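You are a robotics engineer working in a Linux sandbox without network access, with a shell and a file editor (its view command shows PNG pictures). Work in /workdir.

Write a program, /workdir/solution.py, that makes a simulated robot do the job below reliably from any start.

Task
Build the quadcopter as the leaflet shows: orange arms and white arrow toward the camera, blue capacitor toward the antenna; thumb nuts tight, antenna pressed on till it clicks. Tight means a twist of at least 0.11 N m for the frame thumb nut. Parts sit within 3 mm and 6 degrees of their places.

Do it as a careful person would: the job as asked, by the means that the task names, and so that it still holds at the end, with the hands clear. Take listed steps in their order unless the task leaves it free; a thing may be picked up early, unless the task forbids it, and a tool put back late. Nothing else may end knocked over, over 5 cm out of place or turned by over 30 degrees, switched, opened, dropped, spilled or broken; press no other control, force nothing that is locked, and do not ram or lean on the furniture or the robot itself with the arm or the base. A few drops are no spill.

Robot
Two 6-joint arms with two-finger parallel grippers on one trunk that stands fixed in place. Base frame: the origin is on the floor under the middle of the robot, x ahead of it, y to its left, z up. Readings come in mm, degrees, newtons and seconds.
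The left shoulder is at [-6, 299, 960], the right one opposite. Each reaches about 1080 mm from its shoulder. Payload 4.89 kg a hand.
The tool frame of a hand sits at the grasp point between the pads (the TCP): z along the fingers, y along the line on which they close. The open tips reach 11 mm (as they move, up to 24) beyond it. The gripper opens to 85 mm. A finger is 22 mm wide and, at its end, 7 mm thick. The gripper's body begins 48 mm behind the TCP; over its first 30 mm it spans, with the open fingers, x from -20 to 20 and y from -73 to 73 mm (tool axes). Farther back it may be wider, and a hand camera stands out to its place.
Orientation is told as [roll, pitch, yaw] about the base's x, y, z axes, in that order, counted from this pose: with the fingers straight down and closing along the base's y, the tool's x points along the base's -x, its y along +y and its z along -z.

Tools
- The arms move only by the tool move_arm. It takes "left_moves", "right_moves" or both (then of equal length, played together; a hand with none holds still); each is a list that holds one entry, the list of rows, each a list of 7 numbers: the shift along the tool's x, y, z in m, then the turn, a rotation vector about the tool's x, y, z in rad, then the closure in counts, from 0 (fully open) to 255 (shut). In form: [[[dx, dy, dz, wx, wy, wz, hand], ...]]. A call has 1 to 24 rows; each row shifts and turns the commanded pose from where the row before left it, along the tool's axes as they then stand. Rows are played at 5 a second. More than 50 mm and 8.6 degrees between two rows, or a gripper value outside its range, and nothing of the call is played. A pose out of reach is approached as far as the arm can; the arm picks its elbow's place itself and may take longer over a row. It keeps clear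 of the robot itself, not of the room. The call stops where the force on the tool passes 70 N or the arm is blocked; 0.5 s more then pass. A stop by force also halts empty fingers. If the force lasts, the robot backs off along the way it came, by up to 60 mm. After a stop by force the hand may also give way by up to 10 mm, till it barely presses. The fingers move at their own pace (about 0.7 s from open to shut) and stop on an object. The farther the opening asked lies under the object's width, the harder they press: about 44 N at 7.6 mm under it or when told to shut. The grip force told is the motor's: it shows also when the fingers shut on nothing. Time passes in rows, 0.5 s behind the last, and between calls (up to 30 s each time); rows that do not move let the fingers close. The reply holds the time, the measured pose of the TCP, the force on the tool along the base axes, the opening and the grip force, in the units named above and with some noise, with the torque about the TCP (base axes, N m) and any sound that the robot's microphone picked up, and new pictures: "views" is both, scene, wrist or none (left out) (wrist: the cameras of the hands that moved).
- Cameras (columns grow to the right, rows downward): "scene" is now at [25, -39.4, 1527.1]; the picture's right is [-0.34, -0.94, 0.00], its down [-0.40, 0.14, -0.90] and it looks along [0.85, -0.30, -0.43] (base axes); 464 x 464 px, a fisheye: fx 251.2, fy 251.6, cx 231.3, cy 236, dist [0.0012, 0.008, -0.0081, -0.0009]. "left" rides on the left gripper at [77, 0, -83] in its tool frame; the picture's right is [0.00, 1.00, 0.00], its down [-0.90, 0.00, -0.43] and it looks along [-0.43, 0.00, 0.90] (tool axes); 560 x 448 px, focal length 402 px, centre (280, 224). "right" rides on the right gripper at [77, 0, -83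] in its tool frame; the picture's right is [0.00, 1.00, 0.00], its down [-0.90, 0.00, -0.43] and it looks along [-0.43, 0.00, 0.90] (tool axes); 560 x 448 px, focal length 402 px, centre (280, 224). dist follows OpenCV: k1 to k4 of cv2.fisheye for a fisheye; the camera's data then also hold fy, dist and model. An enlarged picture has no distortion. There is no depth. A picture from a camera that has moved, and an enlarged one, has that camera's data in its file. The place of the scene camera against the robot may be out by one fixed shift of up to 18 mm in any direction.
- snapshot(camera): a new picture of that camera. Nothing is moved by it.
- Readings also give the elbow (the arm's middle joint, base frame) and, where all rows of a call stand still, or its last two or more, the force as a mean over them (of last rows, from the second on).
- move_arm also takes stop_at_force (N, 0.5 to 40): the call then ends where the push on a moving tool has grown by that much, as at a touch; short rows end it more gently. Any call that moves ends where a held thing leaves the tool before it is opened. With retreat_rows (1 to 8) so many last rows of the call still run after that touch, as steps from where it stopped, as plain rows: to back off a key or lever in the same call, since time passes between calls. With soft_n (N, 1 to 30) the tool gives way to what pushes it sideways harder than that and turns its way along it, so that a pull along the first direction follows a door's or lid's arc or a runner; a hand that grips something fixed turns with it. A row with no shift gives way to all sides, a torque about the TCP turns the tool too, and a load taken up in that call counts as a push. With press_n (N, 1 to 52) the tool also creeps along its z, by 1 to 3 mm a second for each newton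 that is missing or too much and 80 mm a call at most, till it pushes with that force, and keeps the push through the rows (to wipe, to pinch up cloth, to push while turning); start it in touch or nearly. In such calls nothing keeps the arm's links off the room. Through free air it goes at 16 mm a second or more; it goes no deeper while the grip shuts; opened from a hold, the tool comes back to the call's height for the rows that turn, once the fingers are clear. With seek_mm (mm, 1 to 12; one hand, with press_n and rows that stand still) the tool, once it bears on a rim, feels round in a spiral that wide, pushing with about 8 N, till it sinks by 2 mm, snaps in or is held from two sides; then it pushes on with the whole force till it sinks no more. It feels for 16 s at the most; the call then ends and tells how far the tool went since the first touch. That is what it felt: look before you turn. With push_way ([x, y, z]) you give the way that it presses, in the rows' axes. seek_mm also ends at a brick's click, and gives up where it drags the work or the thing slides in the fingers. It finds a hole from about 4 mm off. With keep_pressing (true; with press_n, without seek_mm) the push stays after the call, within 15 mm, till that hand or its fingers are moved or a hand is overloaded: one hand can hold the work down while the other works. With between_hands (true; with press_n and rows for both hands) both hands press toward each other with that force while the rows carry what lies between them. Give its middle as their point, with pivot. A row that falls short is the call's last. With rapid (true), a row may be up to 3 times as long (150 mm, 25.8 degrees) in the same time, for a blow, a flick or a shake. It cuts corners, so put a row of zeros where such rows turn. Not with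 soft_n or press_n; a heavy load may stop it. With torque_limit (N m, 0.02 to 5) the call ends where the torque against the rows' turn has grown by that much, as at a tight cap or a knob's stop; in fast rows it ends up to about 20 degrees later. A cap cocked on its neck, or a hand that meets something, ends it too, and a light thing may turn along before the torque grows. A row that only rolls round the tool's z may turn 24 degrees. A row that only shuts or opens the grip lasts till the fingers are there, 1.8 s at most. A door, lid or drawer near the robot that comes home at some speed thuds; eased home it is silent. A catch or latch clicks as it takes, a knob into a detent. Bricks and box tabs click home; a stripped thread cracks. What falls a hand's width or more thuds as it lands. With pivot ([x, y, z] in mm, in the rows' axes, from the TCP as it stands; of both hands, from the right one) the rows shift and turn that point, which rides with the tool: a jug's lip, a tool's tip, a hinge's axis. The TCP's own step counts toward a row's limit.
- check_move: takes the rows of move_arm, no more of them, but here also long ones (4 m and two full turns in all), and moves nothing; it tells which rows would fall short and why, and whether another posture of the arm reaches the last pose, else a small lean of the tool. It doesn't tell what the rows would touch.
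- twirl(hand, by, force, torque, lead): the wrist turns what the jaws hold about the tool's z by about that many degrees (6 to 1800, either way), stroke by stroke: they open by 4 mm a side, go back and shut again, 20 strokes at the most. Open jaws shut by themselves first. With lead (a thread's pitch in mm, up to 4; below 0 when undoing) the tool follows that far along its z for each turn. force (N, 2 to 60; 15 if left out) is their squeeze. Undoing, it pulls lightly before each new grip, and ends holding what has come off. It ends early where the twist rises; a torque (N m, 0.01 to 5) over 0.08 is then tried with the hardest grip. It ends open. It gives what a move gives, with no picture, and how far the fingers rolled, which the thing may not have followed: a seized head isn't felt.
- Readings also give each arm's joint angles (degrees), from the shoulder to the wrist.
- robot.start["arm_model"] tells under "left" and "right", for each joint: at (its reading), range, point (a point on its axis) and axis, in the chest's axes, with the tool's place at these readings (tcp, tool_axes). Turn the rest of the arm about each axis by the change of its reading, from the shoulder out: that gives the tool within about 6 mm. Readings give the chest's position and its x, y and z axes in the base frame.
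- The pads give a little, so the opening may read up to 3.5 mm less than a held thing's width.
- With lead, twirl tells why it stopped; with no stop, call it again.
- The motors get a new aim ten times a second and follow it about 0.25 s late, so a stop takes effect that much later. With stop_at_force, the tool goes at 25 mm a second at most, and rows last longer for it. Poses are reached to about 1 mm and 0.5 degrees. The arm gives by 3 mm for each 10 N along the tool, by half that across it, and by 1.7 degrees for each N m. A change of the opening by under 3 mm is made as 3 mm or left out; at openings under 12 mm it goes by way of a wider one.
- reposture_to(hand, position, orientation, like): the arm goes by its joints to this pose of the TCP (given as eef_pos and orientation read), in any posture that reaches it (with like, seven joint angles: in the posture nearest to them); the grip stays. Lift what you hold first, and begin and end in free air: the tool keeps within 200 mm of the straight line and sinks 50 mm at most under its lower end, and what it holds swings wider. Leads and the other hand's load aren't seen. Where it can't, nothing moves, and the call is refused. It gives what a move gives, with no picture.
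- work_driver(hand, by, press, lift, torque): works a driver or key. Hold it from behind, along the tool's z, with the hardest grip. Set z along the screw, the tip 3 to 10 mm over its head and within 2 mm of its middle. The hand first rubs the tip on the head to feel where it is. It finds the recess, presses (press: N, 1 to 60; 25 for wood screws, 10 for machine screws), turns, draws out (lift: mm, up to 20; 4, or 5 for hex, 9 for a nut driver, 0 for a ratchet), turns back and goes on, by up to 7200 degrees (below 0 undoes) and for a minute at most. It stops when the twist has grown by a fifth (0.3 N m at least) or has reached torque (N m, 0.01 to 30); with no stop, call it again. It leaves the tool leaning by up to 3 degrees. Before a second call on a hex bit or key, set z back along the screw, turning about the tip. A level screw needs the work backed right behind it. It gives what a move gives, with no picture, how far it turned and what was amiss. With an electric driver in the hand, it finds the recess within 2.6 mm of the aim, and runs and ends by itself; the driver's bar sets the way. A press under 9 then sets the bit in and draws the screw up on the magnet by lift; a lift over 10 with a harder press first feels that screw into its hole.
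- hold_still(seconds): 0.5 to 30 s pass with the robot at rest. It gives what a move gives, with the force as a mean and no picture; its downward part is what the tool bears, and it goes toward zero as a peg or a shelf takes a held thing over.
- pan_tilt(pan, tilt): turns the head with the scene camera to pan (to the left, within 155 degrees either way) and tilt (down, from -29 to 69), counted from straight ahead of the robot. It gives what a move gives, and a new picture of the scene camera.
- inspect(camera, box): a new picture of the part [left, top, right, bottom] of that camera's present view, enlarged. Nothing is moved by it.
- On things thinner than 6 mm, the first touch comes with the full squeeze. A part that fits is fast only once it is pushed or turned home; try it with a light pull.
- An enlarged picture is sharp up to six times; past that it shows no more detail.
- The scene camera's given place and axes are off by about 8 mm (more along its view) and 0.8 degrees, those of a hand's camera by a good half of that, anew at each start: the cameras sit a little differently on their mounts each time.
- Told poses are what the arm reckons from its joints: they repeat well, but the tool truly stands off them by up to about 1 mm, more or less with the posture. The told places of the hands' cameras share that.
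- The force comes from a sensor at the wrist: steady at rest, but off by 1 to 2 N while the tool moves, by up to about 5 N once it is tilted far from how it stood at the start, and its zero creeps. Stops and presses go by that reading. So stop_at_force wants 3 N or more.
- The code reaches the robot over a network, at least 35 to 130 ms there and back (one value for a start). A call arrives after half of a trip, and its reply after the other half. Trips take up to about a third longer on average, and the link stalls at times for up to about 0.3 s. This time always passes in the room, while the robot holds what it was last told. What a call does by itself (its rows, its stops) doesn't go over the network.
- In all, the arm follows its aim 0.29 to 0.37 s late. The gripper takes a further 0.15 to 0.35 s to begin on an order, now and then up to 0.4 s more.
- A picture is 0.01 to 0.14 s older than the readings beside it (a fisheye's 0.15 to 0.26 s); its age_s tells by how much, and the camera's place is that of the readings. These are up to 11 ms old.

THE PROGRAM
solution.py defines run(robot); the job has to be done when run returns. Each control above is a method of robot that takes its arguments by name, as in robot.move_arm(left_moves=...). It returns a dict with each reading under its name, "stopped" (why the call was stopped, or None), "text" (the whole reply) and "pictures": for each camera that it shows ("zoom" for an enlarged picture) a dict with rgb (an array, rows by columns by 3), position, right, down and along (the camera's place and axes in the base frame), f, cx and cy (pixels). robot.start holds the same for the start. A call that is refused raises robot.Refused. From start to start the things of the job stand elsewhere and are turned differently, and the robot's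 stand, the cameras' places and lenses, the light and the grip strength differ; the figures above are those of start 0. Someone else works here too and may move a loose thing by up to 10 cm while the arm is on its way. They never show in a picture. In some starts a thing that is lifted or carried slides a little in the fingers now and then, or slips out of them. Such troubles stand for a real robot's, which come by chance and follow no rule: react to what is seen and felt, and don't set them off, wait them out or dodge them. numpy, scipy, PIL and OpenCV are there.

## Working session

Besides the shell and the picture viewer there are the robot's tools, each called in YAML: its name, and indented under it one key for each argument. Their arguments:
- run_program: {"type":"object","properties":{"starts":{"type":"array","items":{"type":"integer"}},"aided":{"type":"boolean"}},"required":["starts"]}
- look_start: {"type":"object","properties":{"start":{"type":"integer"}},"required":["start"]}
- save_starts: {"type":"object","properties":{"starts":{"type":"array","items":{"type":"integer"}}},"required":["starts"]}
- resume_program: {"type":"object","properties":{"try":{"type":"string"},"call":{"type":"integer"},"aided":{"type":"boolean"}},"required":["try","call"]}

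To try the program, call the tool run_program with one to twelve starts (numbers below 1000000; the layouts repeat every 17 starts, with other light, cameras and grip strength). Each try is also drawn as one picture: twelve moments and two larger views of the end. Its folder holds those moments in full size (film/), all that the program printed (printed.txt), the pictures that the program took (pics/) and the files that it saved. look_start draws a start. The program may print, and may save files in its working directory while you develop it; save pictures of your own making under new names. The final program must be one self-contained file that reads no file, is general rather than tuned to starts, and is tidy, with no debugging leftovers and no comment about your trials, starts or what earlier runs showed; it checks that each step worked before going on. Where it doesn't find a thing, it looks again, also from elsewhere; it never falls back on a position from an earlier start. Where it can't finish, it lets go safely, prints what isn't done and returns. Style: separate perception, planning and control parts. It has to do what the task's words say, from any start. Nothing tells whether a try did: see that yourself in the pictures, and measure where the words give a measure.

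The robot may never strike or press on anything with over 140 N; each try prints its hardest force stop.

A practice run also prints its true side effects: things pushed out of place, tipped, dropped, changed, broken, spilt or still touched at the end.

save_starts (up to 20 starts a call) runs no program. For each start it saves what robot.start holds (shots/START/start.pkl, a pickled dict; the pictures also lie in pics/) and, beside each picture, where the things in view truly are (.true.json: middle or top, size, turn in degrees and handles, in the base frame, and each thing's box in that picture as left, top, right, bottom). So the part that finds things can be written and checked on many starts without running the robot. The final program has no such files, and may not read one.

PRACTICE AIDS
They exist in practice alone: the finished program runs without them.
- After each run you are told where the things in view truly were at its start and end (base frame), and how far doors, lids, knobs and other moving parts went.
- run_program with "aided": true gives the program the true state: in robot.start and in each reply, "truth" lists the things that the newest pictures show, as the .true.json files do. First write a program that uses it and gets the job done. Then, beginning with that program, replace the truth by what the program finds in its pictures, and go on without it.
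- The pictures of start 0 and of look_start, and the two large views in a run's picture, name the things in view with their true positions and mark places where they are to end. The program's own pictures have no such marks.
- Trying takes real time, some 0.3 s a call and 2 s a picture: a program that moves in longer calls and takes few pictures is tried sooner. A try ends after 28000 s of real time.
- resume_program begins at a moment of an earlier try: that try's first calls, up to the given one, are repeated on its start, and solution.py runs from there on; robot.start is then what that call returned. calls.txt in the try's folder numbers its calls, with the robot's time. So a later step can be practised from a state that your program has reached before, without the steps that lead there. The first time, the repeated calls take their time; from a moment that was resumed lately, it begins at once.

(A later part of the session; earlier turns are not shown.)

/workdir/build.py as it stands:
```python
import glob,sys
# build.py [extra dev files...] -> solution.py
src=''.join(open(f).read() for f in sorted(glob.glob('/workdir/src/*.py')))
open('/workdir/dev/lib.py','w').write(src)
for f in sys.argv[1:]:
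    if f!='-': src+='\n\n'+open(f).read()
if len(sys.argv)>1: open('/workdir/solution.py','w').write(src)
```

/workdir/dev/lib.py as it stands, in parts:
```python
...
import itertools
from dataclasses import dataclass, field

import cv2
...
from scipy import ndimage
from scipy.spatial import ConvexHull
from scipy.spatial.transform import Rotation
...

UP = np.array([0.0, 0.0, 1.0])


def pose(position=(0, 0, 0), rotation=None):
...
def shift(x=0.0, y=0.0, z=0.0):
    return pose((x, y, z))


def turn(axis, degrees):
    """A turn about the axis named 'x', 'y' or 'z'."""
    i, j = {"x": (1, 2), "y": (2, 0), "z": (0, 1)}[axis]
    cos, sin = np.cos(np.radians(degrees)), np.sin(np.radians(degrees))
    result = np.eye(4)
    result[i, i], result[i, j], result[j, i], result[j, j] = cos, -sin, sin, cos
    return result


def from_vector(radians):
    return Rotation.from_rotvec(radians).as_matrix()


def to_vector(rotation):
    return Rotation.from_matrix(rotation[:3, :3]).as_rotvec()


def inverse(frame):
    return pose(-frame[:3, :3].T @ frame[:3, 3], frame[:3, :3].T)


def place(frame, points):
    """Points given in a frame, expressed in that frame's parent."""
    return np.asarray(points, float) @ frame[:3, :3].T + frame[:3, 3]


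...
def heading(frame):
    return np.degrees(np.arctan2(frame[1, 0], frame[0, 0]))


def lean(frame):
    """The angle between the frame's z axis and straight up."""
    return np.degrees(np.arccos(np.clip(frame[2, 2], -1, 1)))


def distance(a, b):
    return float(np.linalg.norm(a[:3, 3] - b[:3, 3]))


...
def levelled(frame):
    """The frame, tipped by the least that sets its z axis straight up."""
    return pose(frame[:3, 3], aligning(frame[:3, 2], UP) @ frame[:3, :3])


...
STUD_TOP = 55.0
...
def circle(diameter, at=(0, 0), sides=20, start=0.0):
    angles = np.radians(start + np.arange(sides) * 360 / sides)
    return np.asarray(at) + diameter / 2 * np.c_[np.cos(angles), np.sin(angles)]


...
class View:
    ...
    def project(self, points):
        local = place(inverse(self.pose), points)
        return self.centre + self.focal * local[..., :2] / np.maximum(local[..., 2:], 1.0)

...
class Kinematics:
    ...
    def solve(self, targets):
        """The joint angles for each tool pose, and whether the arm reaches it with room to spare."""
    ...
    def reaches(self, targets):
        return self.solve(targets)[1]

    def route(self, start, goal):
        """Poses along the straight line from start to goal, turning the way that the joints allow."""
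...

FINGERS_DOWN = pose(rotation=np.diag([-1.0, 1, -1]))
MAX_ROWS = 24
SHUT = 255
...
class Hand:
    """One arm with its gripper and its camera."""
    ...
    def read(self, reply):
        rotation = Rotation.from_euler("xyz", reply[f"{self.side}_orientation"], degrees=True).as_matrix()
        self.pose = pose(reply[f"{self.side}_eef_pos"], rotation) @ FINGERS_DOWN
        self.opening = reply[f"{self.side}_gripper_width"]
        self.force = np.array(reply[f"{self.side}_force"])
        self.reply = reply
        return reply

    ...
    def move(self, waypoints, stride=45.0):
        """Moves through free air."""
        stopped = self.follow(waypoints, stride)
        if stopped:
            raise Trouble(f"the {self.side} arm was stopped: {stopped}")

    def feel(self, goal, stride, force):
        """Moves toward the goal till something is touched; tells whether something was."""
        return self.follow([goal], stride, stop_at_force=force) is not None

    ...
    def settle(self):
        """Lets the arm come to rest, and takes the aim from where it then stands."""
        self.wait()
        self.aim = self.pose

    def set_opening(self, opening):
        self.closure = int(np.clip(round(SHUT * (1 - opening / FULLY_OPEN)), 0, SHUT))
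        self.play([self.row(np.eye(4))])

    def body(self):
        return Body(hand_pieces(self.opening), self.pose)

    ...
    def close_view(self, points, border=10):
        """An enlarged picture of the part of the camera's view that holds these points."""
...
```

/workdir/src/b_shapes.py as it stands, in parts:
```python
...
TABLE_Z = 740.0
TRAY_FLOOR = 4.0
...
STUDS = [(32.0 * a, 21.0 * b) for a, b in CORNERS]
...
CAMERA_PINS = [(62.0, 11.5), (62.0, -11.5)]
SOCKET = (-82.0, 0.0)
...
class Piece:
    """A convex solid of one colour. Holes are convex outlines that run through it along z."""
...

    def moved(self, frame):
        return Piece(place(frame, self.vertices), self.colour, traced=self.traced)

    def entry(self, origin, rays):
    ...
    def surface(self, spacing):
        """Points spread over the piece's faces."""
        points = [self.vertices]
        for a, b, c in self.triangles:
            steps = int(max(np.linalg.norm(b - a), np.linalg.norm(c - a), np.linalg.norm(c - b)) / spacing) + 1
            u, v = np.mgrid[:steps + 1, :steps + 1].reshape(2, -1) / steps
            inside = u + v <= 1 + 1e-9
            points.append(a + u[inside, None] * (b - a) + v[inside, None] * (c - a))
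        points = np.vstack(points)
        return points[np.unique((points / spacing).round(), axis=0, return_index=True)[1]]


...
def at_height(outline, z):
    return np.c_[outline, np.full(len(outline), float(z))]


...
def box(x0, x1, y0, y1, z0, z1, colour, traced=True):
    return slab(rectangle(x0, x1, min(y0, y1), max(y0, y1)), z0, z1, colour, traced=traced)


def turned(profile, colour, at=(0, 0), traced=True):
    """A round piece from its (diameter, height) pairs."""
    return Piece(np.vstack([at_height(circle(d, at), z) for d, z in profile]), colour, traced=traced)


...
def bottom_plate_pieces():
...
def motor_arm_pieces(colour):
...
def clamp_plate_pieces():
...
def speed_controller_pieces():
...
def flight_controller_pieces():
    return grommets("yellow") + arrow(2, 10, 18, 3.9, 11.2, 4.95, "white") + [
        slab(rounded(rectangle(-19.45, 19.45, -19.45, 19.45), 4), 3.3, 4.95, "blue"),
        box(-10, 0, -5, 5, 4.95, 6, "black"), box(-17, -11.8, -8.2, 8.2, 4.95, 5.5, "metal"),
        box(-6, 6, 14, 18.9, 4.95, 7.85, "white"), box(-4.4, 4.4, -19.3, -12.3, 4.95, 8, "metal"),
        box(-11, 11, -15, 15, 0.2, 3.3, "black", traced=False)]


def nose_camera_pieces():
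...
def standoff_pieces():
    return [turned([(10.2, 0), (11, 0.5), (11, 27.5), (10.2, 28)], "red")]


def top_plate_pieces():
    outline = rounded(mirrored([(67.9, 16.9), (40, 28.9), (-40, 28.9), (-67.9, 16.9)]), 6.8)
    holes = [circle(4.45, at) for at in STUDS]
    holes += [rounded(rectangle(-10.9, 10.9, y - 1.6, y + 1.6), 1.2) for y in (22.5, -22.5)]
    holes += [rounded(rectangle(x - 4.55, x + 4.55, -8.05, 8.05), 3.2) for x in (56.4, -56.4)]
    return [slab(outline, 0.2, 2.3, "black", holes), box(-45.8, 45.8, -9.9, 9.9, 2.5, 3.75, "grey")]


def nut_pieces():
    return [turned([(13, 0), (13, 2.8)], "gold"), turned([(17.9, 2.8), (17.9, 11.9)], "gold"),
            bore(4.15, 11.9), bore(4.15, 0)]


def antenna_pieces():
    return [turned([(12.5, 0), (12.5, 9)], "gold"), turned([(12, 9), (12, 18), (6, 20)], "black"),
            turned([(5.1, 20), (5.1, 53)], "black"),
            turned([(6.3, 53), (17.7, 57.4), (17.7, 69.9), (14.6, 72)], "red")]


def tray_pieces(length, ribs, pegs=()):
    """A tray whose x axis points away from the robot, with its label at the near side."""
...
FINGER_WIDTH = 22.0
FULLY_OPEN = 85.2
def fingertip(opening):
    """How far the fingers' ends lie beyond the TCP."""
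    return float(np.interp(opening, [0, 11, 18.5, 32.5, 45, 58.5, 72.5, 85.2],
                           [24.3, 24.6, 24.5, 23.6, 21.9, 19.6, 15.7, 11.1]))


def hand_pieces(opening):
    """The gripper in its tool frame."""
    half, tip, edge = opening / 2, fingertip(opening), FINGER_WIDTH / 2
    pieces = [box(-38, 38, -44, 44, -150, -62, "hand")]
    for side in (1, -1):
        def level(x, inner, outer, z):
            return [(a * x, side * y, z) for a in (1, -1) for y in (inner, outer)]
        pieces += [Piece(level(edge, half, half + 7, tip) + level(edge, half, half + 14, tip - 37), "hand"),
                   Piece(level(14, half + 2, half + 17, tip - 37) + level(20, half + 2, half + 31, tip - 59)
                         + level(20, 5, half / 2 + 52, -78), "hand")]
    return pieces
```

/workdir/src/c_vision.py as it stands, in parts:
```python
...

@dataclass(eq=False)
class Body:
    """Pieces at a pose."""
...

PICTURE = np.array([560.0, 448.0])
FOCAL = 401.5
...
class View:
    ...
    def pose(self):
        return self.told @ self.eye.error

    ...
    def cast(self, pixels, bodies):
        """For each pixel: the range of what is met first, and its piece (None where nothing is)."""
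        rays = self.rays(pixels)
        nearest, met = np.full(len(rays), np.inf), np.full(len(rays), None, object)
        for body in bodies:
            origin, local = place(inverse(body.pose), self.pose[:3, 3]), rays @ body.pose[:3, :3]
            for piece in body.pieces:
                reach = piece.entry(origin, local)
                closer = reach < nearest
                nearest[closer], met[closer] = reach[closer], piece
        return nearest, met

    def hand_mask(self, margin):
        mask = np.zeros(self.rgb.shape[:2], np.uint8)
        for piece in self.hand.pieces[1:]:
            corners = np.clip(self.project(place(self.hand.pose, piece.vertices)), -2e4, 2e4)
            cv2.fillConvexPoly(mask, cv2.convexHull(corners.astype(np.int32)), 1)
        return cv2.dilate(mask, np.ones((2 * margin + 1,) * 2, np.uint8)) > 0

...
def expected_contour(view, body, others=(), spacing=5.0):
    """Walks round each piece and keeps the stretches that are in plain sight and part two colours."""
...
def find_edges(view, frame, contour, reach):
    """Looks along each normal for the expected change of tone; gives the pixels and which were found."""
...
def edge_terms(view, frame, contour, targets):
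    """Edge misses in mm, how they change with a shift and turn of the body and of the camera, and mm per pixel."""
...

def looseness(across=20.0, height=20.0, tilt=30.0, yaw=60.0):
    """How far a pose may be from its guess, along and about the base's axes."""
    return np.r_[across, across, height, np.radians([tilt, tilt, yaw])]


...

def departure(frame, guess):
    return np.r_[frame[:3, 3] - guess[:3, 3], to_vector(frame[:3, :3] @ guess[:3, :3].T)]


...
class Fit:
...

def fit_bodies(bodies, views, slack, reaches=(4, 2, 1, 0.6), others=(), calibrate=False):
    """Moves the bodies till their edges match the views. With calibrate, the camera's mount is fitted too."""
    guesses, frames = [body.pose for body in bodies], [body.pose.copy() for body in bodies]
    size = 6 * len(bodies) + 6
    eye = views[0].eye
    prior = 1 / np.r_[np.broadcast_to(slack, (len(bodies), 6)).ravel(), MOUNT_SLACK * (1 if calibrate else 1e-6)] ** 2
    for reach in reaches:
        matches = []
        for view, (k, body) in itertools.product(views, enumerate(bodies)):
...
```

```bash
cd /workdir && python3 - <<'E'
s=open('src/b_shapes.py').read()
s=s.replace('''    def moved(self, frame):
        return Piece(place(frame, self.vertices), self.colour, traced=self.traced)
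''','''    def moved(self, frame, traced=True):
        """The piece at another pose, which has to be upright if the piece has holes."""
        holes = [place(frame, at_height(hole, 0))[:, :2] for hole in self.holes]
        return Piece(place(frame, self.vertices), self.colour, holes, self.traced and traced)
''')
s=s.replace('''        points = np.vstack(points)
        return points[np.unique((points / spacing).round(), axis=0, return_index=True)[1]]
''','''        return thinned(np.vstack(points), spacing * 0.7)


def thinned(points, spacing):
    cells = (points / spacing).round().astype(np.int64) @ (1, 1 << 20, 1 << 40)
    return points[np.unique(cells, return_index=True)[1]]
''')
i=s.index('def hand_pieces')
s=s[:i]+'''def hand_pieces(opening, closing_to=None):
    """The gripper in its tool frame: two pads, their links, and the housings of the drive and the camera.
    With closing_to, the pads fill the room that they sweep."""
    half, edge = opening / 2, FINGER_WIDTH / 2
    closing_to = opening if closing_to is None else closing_to
    pads, links = [], []
    for side in (1, -1):
        def level(x, inner, outer, z):
            return [(a * x, side * y, z) for a in (1, -1) for y in (inner, outer)]
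        tip, root = fingertip(closing_to), fingertip(opening) - 37
        pads.append(Piece(level(edge, closing_to / 2, half + 7, tip) + level(edge, closing_to / 2, half + 14, root),
                          "hand"))
        links.append(Piece(level(14, half + 2, half + 17, root) + level(20, half + 2, half + 31, root - 22)
                           + level(20, 5, half / 2 + 52, -78), "hand"))
    return pads + links + [box(-38, 38, -44, 44, -150, -62, "hand"), box(38, 105, -28, 28, -125, -62, "hand"),
                           turned([(125, -300), (125, -140)], "hand")]
'''
open('src/b_shapes.py','w').write(s)

s=open('src/c_vision.py').read()
s=s.replace("for piece in self.hand.pieces[1:]:","for piece in self.hand.pieces:")
i=s.index('def looseness'); j=s.index('def departure')
s=s[:i]+'''def belief(shifts, turns, axes=np.eye(3)):
    """How firmly a pose is held to its guess, from the doubt in mm along and in degrees about these axes."""
    frame = np.kron(np.eye(2), axes[:3, :3])
    return frame @ np.diag(np.r_[np.broadcast_to(shifts, 3), np.radians(np.broadcast_to(turns, 3))] ** -2.0) @ frame.T


MOUNT_BELIEF = belief((3, 3, 7), 0.5)


'''+s[j:]
i=s.index('def fit_bodies')
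s=s[:i]+'''def fit_bodies(bodies, views, beliefs, reaches, others=(), calibrate=False):
    """Moves the bodies till their edges match the views. With calibrate, the camera's mount is fitted too."""
    guesses, frames = [body.pose for body in bodies], [body.pose for body in bodies]
    eye = views[0].eye
    prior = block_diag(*beliefs, MOUNT_BELIEF * (1 if calibrate else 1e12))
    for reach in reaches:
        matches = []
        for view, (k, body) in itertools.product(views, enumerate(bodies)):
            rest = [other.at(frame) for other, frame in zip(bodies, frames) if other is not body]
            contour = expected_contour(view, body.at(frames[k]), [*rest, *others], 5.0 if reach < 1.5 else 8.0)
            if len(contour.points):
                matches.append((view, k, contour, *find_edges(view, frames[k], contour, reach)))
        for narrowing in (0.6, 0.4, 0.3, 0.2, 0.2):
            drift = [departure(frame, guess) for frame, guess in zip(frames, guesses)]
            normal, pull = prior.copy(), prior @ np.r_[np.ravel(drift), departure(eye.error, np.eye(4)) * calibrate]
            agreed, expected = np.zeros(len(bodies)), np.full(len(bodies), 1e-6)
            for view, k, contour, targets, found, clarity in matches:
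                misses, by_body, by_camera, pixel_size = edge_terms(view, frames[k], contour, targets)
                noise = np.hypot(0.12, 0.4 * pixel_size)
                weight = found * clarity * contour.weights / (1 + (misses / np.maximum(narrowing * reach, noise)) ** 2)
                jacobian = np.zeros((len(misses), len(prior)))
                jacobian[:, 6 * k:6 * k + 6], jacobian[:, -6:] = by_body, by_camera
                normal += jacobian.T @ (jacobian * (weight / noise ** 2)[:, None])
                pull += jacobian.T @ (weight / noise ** 2 * misses)
                agreed[k] += contour.weights[found & (np.abs(misses) < 2.5 * noise)].sum()
                expected[k] += contour.weights.sum()
            *steps, mount_step = -np.linalg.solve(normal, pull).reshape(-1, 6)
            frames = [pose(f[:3, 3] + s[:3], from_vector(s[3:]) @ f[:3, :3]) for f, s in zip(frames, steps)]
            if calibrate:
                eye.error = eye.error @ pose(mount_step[:3], from_vector(mount_step[3:]))
    doubts = np.sqrt(np.diag(np.linalg.inv(normal))).reshape(-1, 6)
    return [Fit(f, a / e, 3 * a, d) for f, a, e, d in zip(frames, agreed, expected, doubts)]


def fit_body(body, views, firmness, reaches, others=()):
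    return fit_bodies([body], views, [firmness], reaches, others)[0]
'''
i=s.index('@dataclass(eq=False)\nclass Body'); j=s.index('PICTURE = ')
s=s[:i]+s[j:]
s=s.replace('''            origin, local = place(inverse(body.pose), self.pose[:3, 3]), rays @ body.pose[:3, :3]
''','''            origin, local = place(inverse(body.pose), self.pose[:3, 3]), rays @ body.pose[:3, :3]
            if not body.crossed_by(origin, local):
                continue
''')
open('src/c_vision.py','w').write(s)
s=open('src/a_geometry.py').read()
s=s.replace("from scipy.spatial import ConvexHull","from scipy.linalg import block_diag\nfrom scipy.spatial import ConvexHull").replace("from dataclasses import dataclass, field","from dataclasses import dataclass, field\nfrom functools import cached_property, lru_cache")
s=s.replace('''def turn(axis''','''def raised(frame, height):
    return shift(z=height) @ frame


def turn(axis''')
s=s.replace('UP = np.array([0.0, 0.0, 1.0])\n','UP = np.array([0.0, 0.0, 1.0])\nFINGERS_DOWN = np.diag([-1.0, 1.0, -1.0, 1.0])\n')
open('src/a_geometry.py','w').write(s)
s=open('src/g_control.py').read()
s=s.replace("FINGERS_DOWN = pose(rotation=np.diag([-1.0, 1, -1]))\n","").replace("Body(hand_pieces(self.opening), self.pose)","Body(Shape(hand_pieces(self.opening)[:4]), self.pose)")
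open('src/g_control.py','w').write(s)
E
cat > src/bb_kinds.py <<'E'


class Shape:
    """Pieces that belong together."""

    def __init__(self, pieces):
        self.pieces = pieces
        self.vertices = np.vstack([piece.vertices for piece in pieces])
        self.low, self.high = self.vertices.min(0), self.vertices.max(0)
        self.centre = (self.low + self.high) / 2
        self.radius = np.linalg.norm(self.vertices - self.centre, axis=1).max()

    @cached_property
    def skin(self):
        return thinned(np.vstack([piece.surface(1.2) for piece in self.pieces]), 0.8)

    @cached_property
    def rough_skin(self):
        return thinned(self.skin, 4.0)


@dataclass(eq=False)
class Body:
    """A shape at a pose."""
    shape: Shape
    pose: np.ndarray

    @property
    def pieces(self):
        return self.shape.pieces

    @property
    def centre(self):
        return place(self.pose, self.shape.centre)

    def at(self, new_pose):
        return Body(self.shape, new_pose)

    def vertices(self):
        return place(self.pose, self.shape.vertices)

    def crossed_by(self, origin, rays):
        """Whether any of the unit rays, given in the body's frame, comes near it."""
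        offset = self.shape.centre - origin
        return bool(((rays @ offset) ** 2 >= offset @ offset - self.shape.radius ** 2).any())


# ======================================================================================================
# The kit: how each part is gripped, how it may lie, and where it goes
# ======================================================================================================

@dataclass(eq=False)
class Grip:
    tool: np.ndarray    # the tool's pose in the part's frame
    width: float
    cost: float


def grips(width, spots, tilts=(0, 15, 30), sides=(0, 180), bearing=0):
    """Grips that close along the part's y axis, or turned from it by bearing. Each spot is the x and z of the
    fingertips and a cost. The hand may lean by the tilts in the plane of its pads, its camera on either side."""
    found = []
    for (x, z, cost), side, tilt in itertools.product(spots, sides, sorted({*tilts, *(-t for t in tilts)})):
        tips = turn("z", bearing) @ shift(x, 0, z + 6 * np.sin(np.radians(abs(tilt)))) @ turn("z", side)
        tool = tips @ turn("y", tilt) @ FINGERS_DOWN @ shift(z=-fingertip(width))
        found.append(Grip(tool, width, cost + abs(tilt) / 12 + (tilt < 0) * 0.3 + (side != 0) * 0.7))
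    return found


class Kind(Shape):
    """A kind of part. Turns are the moves that leave it looking and fitting the same; rests are the ways in
    which it can lie on a flat floor, the proper one first; slide is how far it goes down over its pins."""

    def __init__(self, name, pieces, key_colour, grip_list=(), slide=0.0, turns=(np.eye(4),), rests=(np.eye(4),)):
        super().__init__(pieces)
        self.name, self.key_colour, self.grips, self.slide, self.turns = name, key_colour, grip_list, slide, turns
        self.rests = [raised(rest, -place(rest, self.vertices)[:, 2].min()) for rest in rests]


HALF_TURNS = [np.eye(4), turn("z", 180)]
ROUND = [turn("z", angle) for angle in range(0, 360, 15)]
STEEP = (0, 15, 30, 45)


def motor_arm(colour):
    return Kind(f"{colour} motor arm", motor_arm_pieces(colour), colour,
                grips(12.4, [(49, -3, 0), (49, 0.8, 0.8)]) + grips(12, [(72, -2, 2.5), (24, 0.8, 2.5)]),
                slide=44, rests=[turn("y", -5.2)])


BOTTOM_PLATE = Kind("bottom plate", bottom_plate_pieces(), "orange", grips(58, [(0, 4, 0), (0, 7, 1)]))
ORANGE_ARM, TEAL_ARM = motor_arm("orange"), motor_arm("teal")
CLAMP_PLATE = Kind("clamp plate", clamp_plate_pieces(), "steel",
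                   grips(58, [(x, z, abs(x) / 12 + cost) for x in (0, 10, -10, 20, -20)
                              for z, cost in ((-3, 0), (-1, 0.6), (0.8, 2.5))], (0, 10, 20, 30), sides=[0]),
                   slide=39, turns=HALF_TURNS)
SPEED_CONTROLLER = Kind("speed controller", speed_controller_pieces(), "red",
                        grips(42, [(x, 1, abs(x) / 6) for x in (0, 7, -7)], (0, 10, 20, 30)), slide=18.5)
FLIGHT_CONTROLLER = Kind("flight controller", flight_controller_pieces(), "blue",
                         grips(39, [(x, 1, abs(x) / 6) for x in (0, 7, -7)], (0, 10, 20, 30))
                         + grips(39, [(0, 1, 1)], (0, 10, 20, 30), bearing=90), slide=10.5)
NOSE_CAMERA = Kind("nose camera", nose_camera_pieces(), "crimson",
                   grips(32, [(-1.5, 6, 0), (-1.5, 11, 0.4), (3, 11, 1)], STEEP), slide=12)
STANDOFF = Kind("standoff", standoff_pieces(), "red", grips(10.5, [(0, 13, 0), (0, 19, 0.8)], STEEP, sides=[0]),
                slide=36.5, turns=ROUND + [shift(z=28) @ turn("x", 180) @ spin for spin in ROUND],
                rests=[np.eye(4), turn("y", 90)])
TOP_PLATE = Kind("top plate", top_plate_pieces(), "grey",
                 grips(58, [(x, z, abs(x) / 15 + cost) for x in (0, 12, -12, 25, -25)
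                            for z, cost in ((-3, 0), (-1, 0.6), (0.8, 2.5))], (0, 10, 20, 30), sides=[0]),
                 slide=8.5, turns=HALF_TURNS)
NUT = Kind("thumb nut", nut_pieces(), "gold", grips(17, [(0, 3, 0), (0, 7.5, 2)], STEEP, sides=[0]),
           slide=6, turns=ROUND)
ANTENNA = Kind("antenna", antenna_pieces(), "red", grips(17.6, [(0, 53, 0)], STEEP, sides=[0]),
               slide=8, turns=ROUND, rests=[np.eye(4), turn("y", 87.5)])

ARM_TRAY = Kind("arm tray", tray_pieces(270, [(x, -4.5, 14, 3.5, 15) for x in (-67.5, -17.5, 32.5, 82.5)]), "tray")
PLATE_TRAY = Kind("plate tray", tray_pieces(280, [(56, y, 17.5, 3.5, 13) for y in (14, -24.5)],
                                            [(-25.5, y) for y in (107.5, 61, 14.5, -31)]), "tray")

# The steps of the leaflet: each part with its seat in the bottom plate's frame.
LEAFLET_STEPS = [
    *[(ORANGE_ARM if x > 0 else TEAL_ARM, shift(x, y, 11) @ turn("z", np.sign(y) * (45 if x > 0 else 135)))
      for x, y in STUDS],
    (CLAMP_PLATE, shift(z=16)),
    (SPEED_CONTROLLER, shift(z=21.5)),
    (FLIGHT_CONTROLLER, shift(z=29.5)),
    (NOSE_CAMERA, shift(CAMERA_PINS[0][0], 0, 11)),
    *[(STANDOFF, shift(x, y, 18.5)) for x, y in STUDS],
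    (TOP_PLATE, shift(z=46.5)),
    *[(NUT, shift(*STUDS[corner], 49)) for corner in (0, 2, 1, 3)],
    (ANTENNA, shift(*SOCKET, 15)),
]
E
cat > src/d_bench.py <<'E'


@dataclass(eq=False)
class Part(Body):
    """A part of the kit. Its seat is its pose on the bottom plate, once it has been fitted."""
    seat: np.ndarray = None

    @property
    def kind(self):
        return self.shape


class Bench:
    """What is known of the things on the bench."""

    def __init__(self):
        self.fixtures = []      # the trays and the leaflet
        self.loose = []
        self.fitted = []
        self.plate = None
        self.front = 0.0        # the x of the bench's near edge
        self.drone_shape = BOTTOM_PLATE

    def drone(self):
        return Body(self.drone_shape, self.plate.pose)

    def bodies(self, but=()):
        drone = [] if self.plate is None or self.plate in but else [self.drone()]
        return drone + [body for body in self.fixtures + self.loose if body not in but]

    def add_to_drone(self, part, seat):
        """From now on the part is seen as one with the bottom plate. Arms have too much play to steer by."""
        self.loose.remove(part)
        self.fitted.append(part)
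        part.seat = seat
        steady = part.kind not in (ORANGE_ARM, TEAL_ARM)
        self.drone_shape = Shape(self.drone_shape.pieces + [piece.moved(seat, steady) for piece in part.pieces])

    def floor(self, points):
        """The height of the mat, or of a tray's floor, under the points."""
        heights = np.full(np.shape(points)[:-1], TABLE_Z)
        for tray in (body for body in self.fixtures if body.shape in (ARM_TRAY, PLATE_TRAY)):
            local = (np.asarray(points)[..., :2] - tray.pose[:2, 3]) @ tray.pose[:2, :2]
            heights = np.where((np.abs(local) < tray.shape.high[:2]).all(-1), TABLE_Z + TRAY_FLOOR, heights)
        return heights
E
cat > src/f_planning.py <<'E'


class Relief:
    """The heights of what stands on the bench, on a grid of 1 mm. Hands and parts come down from above."""

    CORNER = np.array([350.0, -1150.0])
    SIZE = np.array([1100, 1850])

    def __init__(self, bodies):
        self.heights = np.full(self.SIZE, TABLE_Z, np.float32)
        for body in bodies:
            points = place(body.pose, body.shape.skin)
            np.maximum.at(self.heights, self.cells(points), points[:, 2].astype(np.float32))
        self.widened = {}

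    def cells(self, points):
        cells = np.clip(np.rint(points[..., :2] - self.CORNER).astype(int), 0, self.SIZE - 1)
        return cells[..., 0], cells[..., 1]

    def height(self, points, margin):
        """The top of whatever lies within the margin of each point, seen from above."""
        if margin not in self.widened:
            disc = cv2.getStructuringElement(cv2.MORPH_ELLIPSE, (2 * margin + 1,) * 2)
            self.widened[margin] = cv2.dilate(self.heights, disc)
        return self.widened[margin][self.cells(points)]

    def gap(self, frames, points, margin):
        """For each frame, how far these points of it stay above everything."""
        world = points @ frames[:, :3, :3].transpose(0, 2, 1) + frames[:, None, :3, 3]
        return (world[..., 2] - self.height(world, margin)).min(1)


@lru_cache(maxsize=None)
def hand_skin(width, play):
    """Points on the pads as they close on this width from play mm a side, and on the rest of the hand."""
    pieces = hand_pieces(min(width + 2 * play, FULLY_OPEN), width)
    return (np.vstack([piece.surface(3.0) for piece in pieces[:2]]),
            np.vstack([piece.surface(14.0) for piece in pieces[2:]]))


GRIP_PLAYS = {5.0: 0.0, 2.5: 1.0}     # how far the pads stand off a part before they close, and the cost of each
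RELEASE_PLAY = 2.5
LIFT = 80.0


def stance_costs(kinematics, relief, tools, width, play):
    """What it costs for the hand to come down to each of these poses; infinite where it cannot."""
    pads, rest = hand_skin(width, play)
    gap = relief.gap(tools, pads, 2)
    costs = np.where(gap > 0.5, np.maximum(1.5 - gap, 0) + 1.2 * (relief.gap(tools, pads, 4) < 0.5), np.inf)
    free = np.flatnonzero(np.isfinite(costs))
    if len(free):
        angles, reached = kinematics.solve(tools[free])
        reached &= kinematics.reaches(shift(z=LIFT) @ tools[free]) & (relief.gap(tools[free], rest, 9) > 2)
        reached &= -tools[free, 2, 2] > np.cos(np.radians(55))
        strain = (angles[:, 5] / 170) ** 2 * 0.6 + np.maximum(40 - angles[:, kinematics.ELBOW], 0) / 25
        costs[free] += np.where(reached, strain, np.inf)
    return costs


@dataclass
class Stance:
    """A way for a hand to hold a part that is at a given pose."""
    cost: float
    turn: np.ndarray    # of the part's turns, the one in whose frame the grip is taken
    play: float


def best_stance(kinematics, relief, kind, part_pose, grip, plays):
    tools = part_pose @ np.array(kind.turns) @ grip.tool
    best = Stance(np.inf, np.eye(4), 0.0)
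    for play, extra in plays.items():
        if extra < best.cost:
            costs = stance_costs(kinematics, relief, tools, grip.width, play) + extra
            if costs.min() < best.cost:
                best = Stance(costs.min(), kind.turns[costs.argmin()], play)
    return best


@dataclass
class Transfer:
    """One hand takes a part with a grip and brings it to a goal, in the frame in which it was gripped."""
    cost: float
    hand: object
    grip: Grip
    start: Stance
    goal: np.ndarray


def plan_transfer(hand, relief, kind, start, goal, grip_list=None):
    """The cheapest way to bring a part from start to goal without letting go of it, or None."""
    best = None
    for grip in sorted(grip_list or kind.grips, key=lambda grip: grip.cost):
        if best and grip.cost >= best.cost:
            break
        taking = best_stance(hand.kinematics, relief, kind, start, grip, GRIP_PLAYS)
        if np.isfinite(taking.cost):
            leaving = best_stance(hand.kinematics, relief, kind, goal, grip, {RELEASE_PLAY: 0.0})
            cost = grip.cost + taking.cost + leaving.cost
            if cost < (best.cost if best else np.inf):
                best = Transfer(cost, hand, grip, taking, goal @ leaving.turn)
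    return best
E
python3 -c "import numpy,scipy,cv2,sys;print(numpy.__version__,scipy.__version__,cv2.__version__,sys.version)"; ls src; python3 build.py; python3 dev/lib.py
```

```text
2.3.5 1.16.1 4.12.0 3.13.15 (main, Aug  5 2026, 12:25:43) [GCC 15.3.0]
a_geometry.py
b_shapes.py
bb_kinds.py
c_vision.py
d_bench.py
e_kinematics.py
f_planning.py
g_control.py
```

```bash
cd /workdir && cat > build.py <<'E'
import glob,sys,re
# build.py            -> dev/lib.py
# build.py dev [files] -> solution.py with dev lines and extra files ; build.py final -> clean solution.py
src=''.join(open(f).read() for f in sorted(glob.glob('/workdir/src/*.py')))
tools=open('/workdir/dev/devtools.py').read()
open('/workdir/dev/lib.py','w').write(src+tools)
if sys.argv[1:2]==['dev']:
    open('/workdir/solution.py','w').write(src+tools+''.join('\n\n'+open(f).read() for f in sys.argv[2:]))
if sys.argv[1:2]==['final']:
    open('/workdir/solution.py','w').write(''.join(l for l in src.splitlines(True) if not l.rstrip().endswith('#dev')))
E
cat > dev/devtools.py <<'E'


# ---------------- development tools ----------------
import time as _time, pickle as _pickle
DEV={'n':0,'save':True,'t0':_time.time(),'robot':None}
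def fmt(T): return '(%.2f %.2f %.2f y%.2f l%.2f)'%(*T[:3,3],heading(T),lean(T))
def fmte(E): return '[%.2f %.2f %.2f | %.2f %.2f %.2f]'%(*E[:3,3],*np.degrees(to_vector(E)))
def log(*a):
    r=DEV['robot']; print('#%d'%(r.n if r else 0),*[('%.2f'%x if isinstance(x,(float,np.floating)) else x) for x in a],flush=True)
def overlay(view,bodies,others=(),scale=1,reach=1.0,hand=False,gamma=0.75):
    im=(255*(np.clip(view.rgb,0,255)/255)**gamma).astype(np.uint8)
    im=cv2.resize(im,None,fx=scale,fy=scale,interpolation=cv2.INTER_CUBIC)
    P=lambda p:tuple(int(round(x)) for x in ((p+0.5)*scale-0.5)*16)
    for b in bodies:
        c=expected_contour(view,b,[o for o in list(bodies)+list(others) if o is not b],spacing=4)
        if not len(c.points): continue
        t,f,cl=find_edges(view,b.pose,c,reach); m,_,_,ps=edge_terms(view,b.pose,c,t)
        for p,ff,mm,s in zip(view.project(place(b.pose,c.points)),f,m,ps):
            col=(255,0,255) if not ff else ((0,255,0) if abs(mm)<2.5*np.hypot(.12,.4*s) else (255,255,0))
            cv2.circle(im,P(p),14,col,-1,cv2.LINE_AA,4)
    if hand:
        for pc in view.hand.pieces:
            h=cv2.convexHull(np.clip(view.project(place(view.hand.pose,pc.vertices))*scale,-2e4,2e4).astype(np.int32)); cv2.polylines(im,[h],True,(0,255,255),1)
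    return im
def show(tag,views,bodies,others=(),hand=False):
    if not DEV['save']: return
    r=DEV['robot']
    for i,v in enumerate(views):
        cv2.imwrite('o%04d_%s%d.jpg'%(r.n if r else 0,tag,i),overlay(v,bodies,others,hand=hand)[::-1,::-1,::-1])
class Spy:
    def __init__(s,robot):
        s.r=robot; s.start=robot.start; s.Refused=robot.Refused; s.n=0; DEV['robot']=s; s.f=open('replies.pkl','wb'); s.truth={}; s.keep('start',{},robot.start)
    def keep(s,name,kw,r):
        r=dict(r); r['pictures']={k:{**p,'rgb':cv2.imencode('.png',p['rgb'])[1]} for k,p in (r.get('pictures') or {}).items()}
        _pickle.dump((name,kw,r),s.f); s.f.flush()
    def __getattr__(s,name):
        def call(**kw):
            r=getattr(s.r,name)(**kw); s.n+=1; s.keep(name,kw,r); return r
        return call
E
cat > src/h_job.py <<'E'


# ======================================================================================================
# The job
# ======================================================================================================

PARKED = {"left": shift(500, 420, 1020) @ FINGERS_DOWN, "right": shift(500, -520, 1020) @ FINGERS_DOWN}
CLEAR_HEIGHT = TABLE_Z + 98     # above the tallest thing on the bench
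HOVER = 4.0


@dataclass
class Load:
    """A part in a hand."""
    part: Part
    grip: Grip
    in_hand: np.ndarray     # the part's pose in the tool frame

    def tool_for(self, part_pose):
        return part_pose @ inverse(self.in_hand)


class Job:

    def __init__(self, robot):
        self.robot = robot
        self.left, self.right = Hand(robot, "left"), Hand(robot, "right")
        self.bench = Bench()

    def travel(self, hand, goal, load=None):
        """Goes up, across and down to the goal, with the other hand out of the way."""
        other = self.left if hand is self.right else self.right
        if distance(other.pose, PARKED[other.side]) > 10:
            self.cross(other, PARKED[other.side])
        self.cross(hand, goal, load)

    @staticmethod
    def cross(hand, goal, load=None):
        points = [piece.vertices for piece in hand_pieces(hand.opening)]
        points = np.vstack(points + ([place(load.in_hand, load.part.shape.vertices)] if load else []))
        start, end = (raised(frame, max(0.0, CLEAR_HEIGHT - place(frame, points)[:, 2].min()))
                      for frame in (hand.aim, goal))
        hand.move([start, *hand.kinematics.route(start, end), goal])

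    def take(self, part, transfer):
        hand, grip = transfer.hand, transfer.grip
        part.pose = part.pose @ transfer.start.turn
        others = self.bench.bodies(but=[part])
        tool = part.pose @ grip.tool
        asides = [raised(tool, LIFT) @ shift(y=y) for y in (50, -50, 0)]
        self.travel(hand, asides[int(np.argmax(hand.kinematics.reaches(asides)))])
        hand.set_opening(FULLY_OPEN)
        hand.settle()
        views = [hand.close_view(part.vertices(), 25)]
        part.pose = fit_body(part, views, belief((4, 4, 1), (3, 3, 5)), (3, 1.5, 0.8), others).pose
        hand.move([raised(part.pose @ grip.tool, 55)])
        hand.settle()
        views.append(hand.close_view(part.vertices()))
        small = part.kind in (NUT, STANDOFF, ANTENNA)
        fit = fit_body(part.at(levelled(part.pose) if small else part.pose), views, belief((4, 4, 1), (0.05, 0.05, 1) if small else (3, 3, 5)), (1.5, 0.8, 0.5), others)
        part.pose = fit.pose
        log("take", part.kind.name, fmt(fit.pose), fit.support, fit.length, "grip", fmte(inverse(FINGERS_DOWN) @ grip.tool), transfer.cost)  #dev
        show("take", views, [part], others)  #dev
        hand.set_opening(grip.width + 2 * transfer.start.play)
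        tool = part.pose @ grip.tool
        touched = hand.feel(tool, 5, 4)
        log(" down", touched, fmte(inverse(tool) @ hand.pose), hand.force)  #dev
        hand.set_opening(0)
        log(" shut", hand.opening, fmte(inverse(tool) @ hand.pose), hand.force)  #dev
        load = Load(part, grip, inverse(grip.tool))
        hand.move([raised(hand.aim, 30)], 15)
        hand.settle()
        self.measure_load(hand, load)
        return load

    def measure_load(self, hand, load):
        part = load.part
        part.pose = hand.pose @ load.in_hand
        view = hand.close_view(part.vertices())
        fit = fit_body(part, [view], belief((0.7, 0.4, 0.4), (0.5, 1.5, 0.5), hand.pose), (1.5, 0.8, 0.5))
        part.pose = fit.pose
        load.in_hand = inverse(hand.pose) @ fit.pose
        log(" held", hand.opening, fmte(load.in_hand @ load.grip.tool), fit.support, fit.length, hand.force)  #dev
        show("held", [view], [part], hand=True)  #dev

    def let_go(self, hand, load):
        load.part.pose = hand.pose @ load.in_hand
        hand.set_opening(load.grip.width + 2 * RELEASE_PLAY)
        hand.move([raised(hand.aim, 25)], 10)

    def set_down(self, hand, load, goal):
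        tool = load.tool_for(goal)
        self.travel(hand, raised(tool, 12), load)
        hand.move([raised(tool, 3)])
        touched = hand.feel(raised(tool, -3), 1, 3)
        log(" set", touched, fmte(inverse(tool) @ hand.pose), hand.force)  #dev
        self.let_go(hand, load)

    def measure_drone(self, hand, load=None):
        bench = self.bench
        view = hand.close_view(place(bench.plate.pose, BOTTOM_PLATE.vertices))
        held = [load.part.at(hand.pose @ load.in_hand)] if load else []
        fit = fit_body(bench.drone(), [view], belief((4, 4, 0.3), (0.1, 0.1, 4)), (4, 2, 1, 0.5), held)
        log(" drone", fmt(fit.pose), fmte(inverse(bench.plate.pose) @ fit.pose), fit.support, fit.length)  #dev
        bench.plate.pose = fit.pose
        show("drone", [view], [bench.drone()], held)  #dev

    def insert(self, load, seat):
        hand, bench, part = self.right, self.bench, load.part
        slide = part.kind.slide

        def tool_at(height):
            return raised(load.tool_for(levelled(bench.plate.pose) @ seat), height)

        above = max(slide + HOVER, STUD_TOP + 8 - seat[2, 3]) + 25
        asides = [tool_at(above) @ shift(y=y) for y in (65, -65, 0)]
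        self.travel(hand, asides[int(np.argmax(hand.kinematics.reaches(asides)))], load)
        hand.settle()
        self.measure_drone(hand, load)
        hand.move([tool_at(above), tool_at(slide + HOVER)], 25)
        for _ in range(2):
            hand.settle()
            part.pose = hand.pose @ load.in_hand
            target = place(bench.plate.pose @ seat, part.shape.vertices)
            view = hand.close_view(np.vstack([part.vertices(), target]), 50)
            drone, held = fit_bodies([bench.drone(), part], [view], [belief((0.5, 0.5, 0.2), (0.1, 0.1, 0.3)),
                                     belief((0.5, 0.3, 0.3), (0.3, 0.7, 0.3), hand.pose)], (1.2, 0.7, 0.5))
            log(" hover drone", fmte(inverse(bench.plate.pose) @ drone.pose), drone.support, drone.length, "part", fmte(inverse(hand.pose) @ held.pose @ inverse(load.in_hand)), held.support, held.length)  #dev
            bench.plate.pose, load.in_hand = drone.pose, inverse(hand.pose) @ held.pose
            show("hover", [view], [bench.drone(), part.at(held.pose)])  #dev
            hand.move([tool_at(slide + HOVER)])
            if distance(hand.aim, view.hand.pose) < 0.6:
                break
        for height, stride in ((slide - 3, 1), (2.5, 3), (-2, 1)):
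            touched = hand.feel(tool_at(height), stride, 5)
            log(" feel", height, touched, "at", hand.pose[2, 3] - tool_at(0)[2, 3], fmte(inverse(tool_at(0)) @ hand.pose), hand.force)  #dev
            if touched:
                break
        return hand.pose[2, 3] - tool_at(0)[2, 3]
E
cat > dev/x1.py <<'E'
NAMES={'bottom plate':BOTTOM_PLATE,'orange motor arm':ORANGE_ARM,'teal motor arm':TEAL_ARM,'standoff':STANDOFF,'clamp plate':CLAMP_PLATE,'speed controller board':SPEED_CONTROLLER,'flight controller board':FLIGHT_CONTROLLER,'nose camera':NOSE_CAMERA,'top plate':TOP_PLATE,'frame thumb nut':NUT,'tail antenna':ANTENNA}
TR=[('bottom plate',908,-248,767,100),('orange motor arm',727,145,763,55),('standoff',761,-511,758,0),('orange motor arm',883,-1,769,-91),('standoff',860,-616,758,0),('teal motor arm',833,0,769,-91),('standoff',736,-604,754,0),('teal motor arm',933,-2,769,-91),('standoff',802,-575,758,0),('clamp plate',781,-703,770,-147),('speed controller board',885,-487,749,-90),('nose camera',811,126,757,-91),('top plate',866,-691,755,-2),('frame thumb nut',791,-475,750,0),('frame thumb nut',897,-588,750,0),('tail antenna',897,129,780,0),('flight controller board',943,-493,748,-90),('frame thumb nut',1038,-538,746,0),('frame thumb nut',985,-580,746,0)]
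def setup(job):
    b=job.bench
    job.right.eye.error=pose((0.95,-3.05,10.27),from_vector(np.radians([-0.093,-0.463,0.185]))); job.right.eye.gains=np.array([78/118/.735,1,97/118/.787])
    job.left.eye.error=pose((-1.4,-0.45,-5.6),from_vector(np.radians([-0.125,0.23,0]))); job.left.eye.gains=np.array([78/118/.62,1,97/118/.86])
    b.fixtures=[Body(ARM_TRAY,shift(851,37.5,740)@turn('z',-.83)),Body(PLATE_TRAY,shift(861.5,-585.3,740))]
    for n,x,y,z,w in TR:
        k=NAMES[n]; p=Part(k,shift(x,y,z)@turn('z',w)@shift(*-k.centre))
        if k is BOTTOM_PLATE: b.plate=p
        else: b.loose.append(p)
def run(robot):
    robot=Spy(robot); job=Job(robot); setup(job); b=job.bench; R=job.right
    goal=shift(845,-270,740)@turn('z',90)
    t=plan_transfer(R,Relief(b.bodies([b.plate])),BOTTOM_PLATE,b.plate.pose,goal)
    job.set_down(R,job.take(b.plate,t),t.goal)
    R.move([raised(R.aim,70)]); R.set_opening(85); job.measure_drone(R)
    for kind,seat in LEAFLET_STEPS[:14]:
        plans=[(plan_transfer(R,Relief(b.bodies([p])),kind,p.pose,b.plate.pose@seat),p) for p in b.loose if p.kind is kind]
        ok=[x for x in plans if x[0] and x[0].cost<(4 if 'arm' in kind.name else 99)]
        if not ok:
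            p=plans[0][1]; rel=Relief(b.bodies([p]))
            g=shift(783,50,755)@turn('z',-91) if 'arm' in kind.name else shift(785,-50,744)@turn('z',-90)
            t=plan_transfer(job.left,rel,kind,p.pose,g); job.set_down(job.left,job.take(p,t),t.goal)
            ok=[(plan_transfer(R,rel,kind,p.pose,b.plate.pose@seat),p)]
        t,p=min(ok,key=lambda x:x[0].cost)
        seat=inverse(b.plate.pose)@t.goal
        load=job.take(p,t); h=job.insert(load,seat)
        _pickle.dump(([(q.kind.name,q.pose) for q in b.loose],b.plate.pose,load.in_hand,seat),open('state.pkl','wb'))
        if kind is NUT: return
        if h>2.5: log('FAILED'); return
        job.let_go(R,load); b.add_to_drone(p,seat)
E
python3 build.py dev dev/x1.py; cat > dev/t12.py <<'E'
import sys,pickle,time; sys.path.insert(0,'.')
from solution import *
class Rb: start=pickle.load(open('shots/0/start.pkl','rb'))
job=Job(Rb); setup(job); b=job.bench; R=job.right
t0=time.time()
t=plan_transfer(R,Relief(b.bodies([b.plate])),BOTTOM_PLATE,b.plate.pose,shift(845,-270,740)@turn('z',90)); print(t.cost,time.time()-t0)
b.plate.pose=t.goal
for kind,seat in LEAFLET_STEPS:
    t0=time.time()
    plans=[(plan_transfer(R,Relief(b.bodies([p])),kind,p.pose,b.plate.pose@seat),p) for p in b.loose if p.kind is kind]
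    print(kind.name,[round(x.cost,2) if x else None for x,_ in plans],round(time.time()-t0,2))
    b.add_to_drone(min(plans,key=lambda x:x[0].cost if x[0] else 99)[1],seat)
E
python3 dev/t12.py
```

```text
0.359015795765698 0.67588210105896
orange motor arm [np.float64(3.36), np.float64(2.13)] 0.38
orange motor arm [np.float64(3.05)] 0.22
teal motor arm [np.float64(0.37), None] 0.71
teal motor arm [None] 0.61
clamp plate [np.float64(0.25)] 0.24
speed controller [np.float64(0.76)] 0.29
flight controller [None] 0.34
nose camera [np.float64(2.89)] 0.54
standoff [np.float64(1.33), np.float64(1.33), np.float64(1.33), np.float64(1.33)] 0.81
standoff [np.float64(1.31), np.float64(1.31), np.float64(1.31)] 0.66
standoff [np.float64(2.01), np.float64(2.01)] 0.59
standoff [np.float64(2.02)] 0.46
top plate [np.float64(0.78)] 0.39
thumb nut [np.float64(0.0), np.float64(2.62), np.float64(4.06), None] 1.1
thumb nut [np.float64(2.62), np.float64(4.8), None] 1.01
thumb nut [np.float64(4.8), None] 0.86
thumb nut [None] 0.59
antenna [np.float64(2.86)] 0.56
```

```bash
cd /workdir && sed -i 's/+ grips(39, \[(0, 1, 1)\], (0, 10, 20, 30), bearing=90)/+ grips(39, [(0, 1, 0.5), (0, 2.7, 1.5)], (0, 10, 20, 30), bearing=90)/' src/bb_kinds.py && python3 build.py dev dev/x1.py && python3 dev/t12.py | grep flight
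```

```text
flight controller [np.float64(3.7)] 0.42
```

run_program:
  starts: [0]

```text
start 0: the program crashed; ended at 155 s after 105 calls; force stops 0; side effects: none; picture: runs/008_start0/film.png
truly, at the start (base frame, mm): bottom plate middle [908.0, -248.0, 767.0], turned 100.0 degrees; orange motor arm middle [727.0, 145.0, 763.0], turned 55.0 degrees; standoff middle [761.0, -511.0, 758.0], turned 23.0 degrees; orange motor arm middle [883.0, -1.0, 769.0], turned -91.0 degrees; standoff middle [860.0, -616.0, 758.0], turned 143.0 degrees; teal motor arm middle [833.0, 0.0, 769.0], turned -91.0 degrees; standoff middle [736.0, -604.0, 754.0], turned 167.0 degrees; teal motor arm middle [933.0, -2.0, 769.0], turned -91.0 degrees; standoff middle [802.0, -575.0, 758.0], turned 1.0 degrees; clamp plate middle [781.0, -703.0, 770.0], turned -147.0 degrees; speed controller board middle [885.0, -487.0, 749.0], turned -90.0 degrees; nose camera middle [811.0, 126.0, 757.0], turned -91.0 degrees; top plate middle [866.0, -691.0, 755.0], turned -2.0 degrees; frame thumb nut middle [791.0, -475.0, 750.0], turned -90.0 degrees; frame thumb nut middle [897.0, -588.0, 750.0], turned 162.0 degrees; tail antenna middle [897.0, 129.0, 780.0], turned -91.0 degrees
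truly, at the end (base frame, mm): bottom plate middle [846.0, -278.0, 767.0], turned 91.0 degrees; orange motor arm middle [901.0, -203.0, 765.0], turned 46.0 degrees; orange motor arm middle [790.0, -204.0, 765.0], turned 135.0 degrees; teal motor arm middle [798.0, 3.0, 764.0], turned -106.0 degrees; teal motor arm middle [933.0, -2.0, 769.0], turned -91.0 degrees; speed controller board middle [885.0, -487.0, 749.0], turned -90.0 degrees; nose camera middle [811.0, 126.0, 757.0], turned -91.0 degrees; tail antenna middle [897.0, 129.0, 780.0], turned -91.0 degrees; quadcopter leaflet middle [1135.0, -231.0, 873.0], turned -81.0 degrees; plate tray middle [861.0, -585.0, 748.0], turned -90.0 degrees; arm tray middle [851.0, 37.0, 747.0], turned -91.0 degrees
50 False at 2.67 [1.22 -0.13 -2.44 | -0.20 0.32 0.08] [ 0.1  0.1 -0.5]
#50  feel -2 False at -1.73 [0.18 -0.21 1.84 | -0.20 0.32 0.08] [0.3 0.4 0. ]
#59 take orange motor arm (700.15 104.75 748.29 y54.70 l5.11) 0.61 404.10 grip [-24.00 0.00 -25.39 | 0.00 0.00 0.00] 3.06
#61  down False [-0.70 -0.18 0.41 | 0.09 -0.25 0.02] [0.9 0.  0.3]
#62  shut 12.80 [-0.78 0.21 0.07 | 0.29 -0.35 0.03] [0.9 0.6 0.2]
#65  held 12.80 [0.91 -0.52 0.69 | -0.33 -0.40 -0.01] 0.91 197.12 [ 0.5  0.6 -1.6]
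#68  drone (846.29 -270.63 740.26 y90.18 l0.15) [-0.39 -0.26 -0.62 | 0.03 -0.07 -0.19] 0.93 378.14
#71  hover drone [0.48 -0.07 0.23 | -0.07 -0.04 0.03] 0.60 228.06 part [-0.36 0.54 -0.12 | 0.01 -0.31 -0.09] 0.97 157.55
#73  feel 41 False at 40.55 [0.78 0.14 -40.55 | -0.21 -0.11 -0.09] [ 0.3  0.2 -0.1]
#74  feel 2.50 False at 1.25 [0.51 0.43 -1.25 | -0.21 -0.11 -0.09] [ 0.1  0.7 -0.2]
#75  feel -2 False at -0.55 [0.13 0.22 0.55 | -0.21 -0.01 -0.09] [0.  0.6 4.2]
#84 take teal motor arm (833.88 50.49 755.50 y-91.00 l0.00) 0.00 0.00 grip [-49.00 0.00 -21.58 | 0.00 0.00 0.00] 0.37
#86  down False [-0.20 -0.12 0.18 | 0.30 0.30 -0.20] [0.1 0.6 0.6]
#87  shut 0.00 [-0.20 -0.12 0.18 | 0.30 0.30 -0.20] [0.  0.4 0.5]
#90  held 0.00 [0.99 0.03 -0.58 | 0.00 -0.71 0.00] 0.03 4.50 [0.1 0.6 0. ]
#93  drone (846.47 -270.74 740.56 y90.46 l0.04) [-0.59 -0.11 0.07 | 0.02 -0.07 0.24] 0.84 302.00
#96  hover drone [0.34 0.02 -0.03 | 0.02 -0.03 -0.03] 0.44 157.27 part [0.04 0.01 0.01 | -0.01 -0.00 -0.01] 0.02 2.35
#99  hover drone [0.11 -0.38 0.02 | 0.03 -0.06 -0.18] 0.53 194.53 part [-0.00 -0.00 0.00 | -0.00 0.00 0.00] 0.00 0.00
#101  feel 41 False at 40.95 [1.15 0.42 -40.94 | -0.10 0.09 -0.16] [0.1 0.9 0.3]
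#102  feel 2.50 False at 2.05 [0.74 0.21 -2.04 | -0.10 0.09 -0.16] [0.6 0.8 0.6]
#103  feel -2 False at -2.85 [0.89 0.14 2.86 | -0.10 0.09 -0.16] [0.5 0.1 0. ]
Traceback (most recent call last):
  File "solution.py", line 1287, in run
    t=plan_transfer(job.left,rel,kind,p.pose,g); job.set_down(job.left,job.take(p,t),t.goal)
                                                                       ~~~~~~~~^^^^^
  File "solution.py", line 1129, in take
    hand, grip = transfer.hand, transfer.grip
                 ^^^^^^^^^^^^^
AttributeError: 'NoneType' object has no attribute 'hand'
```

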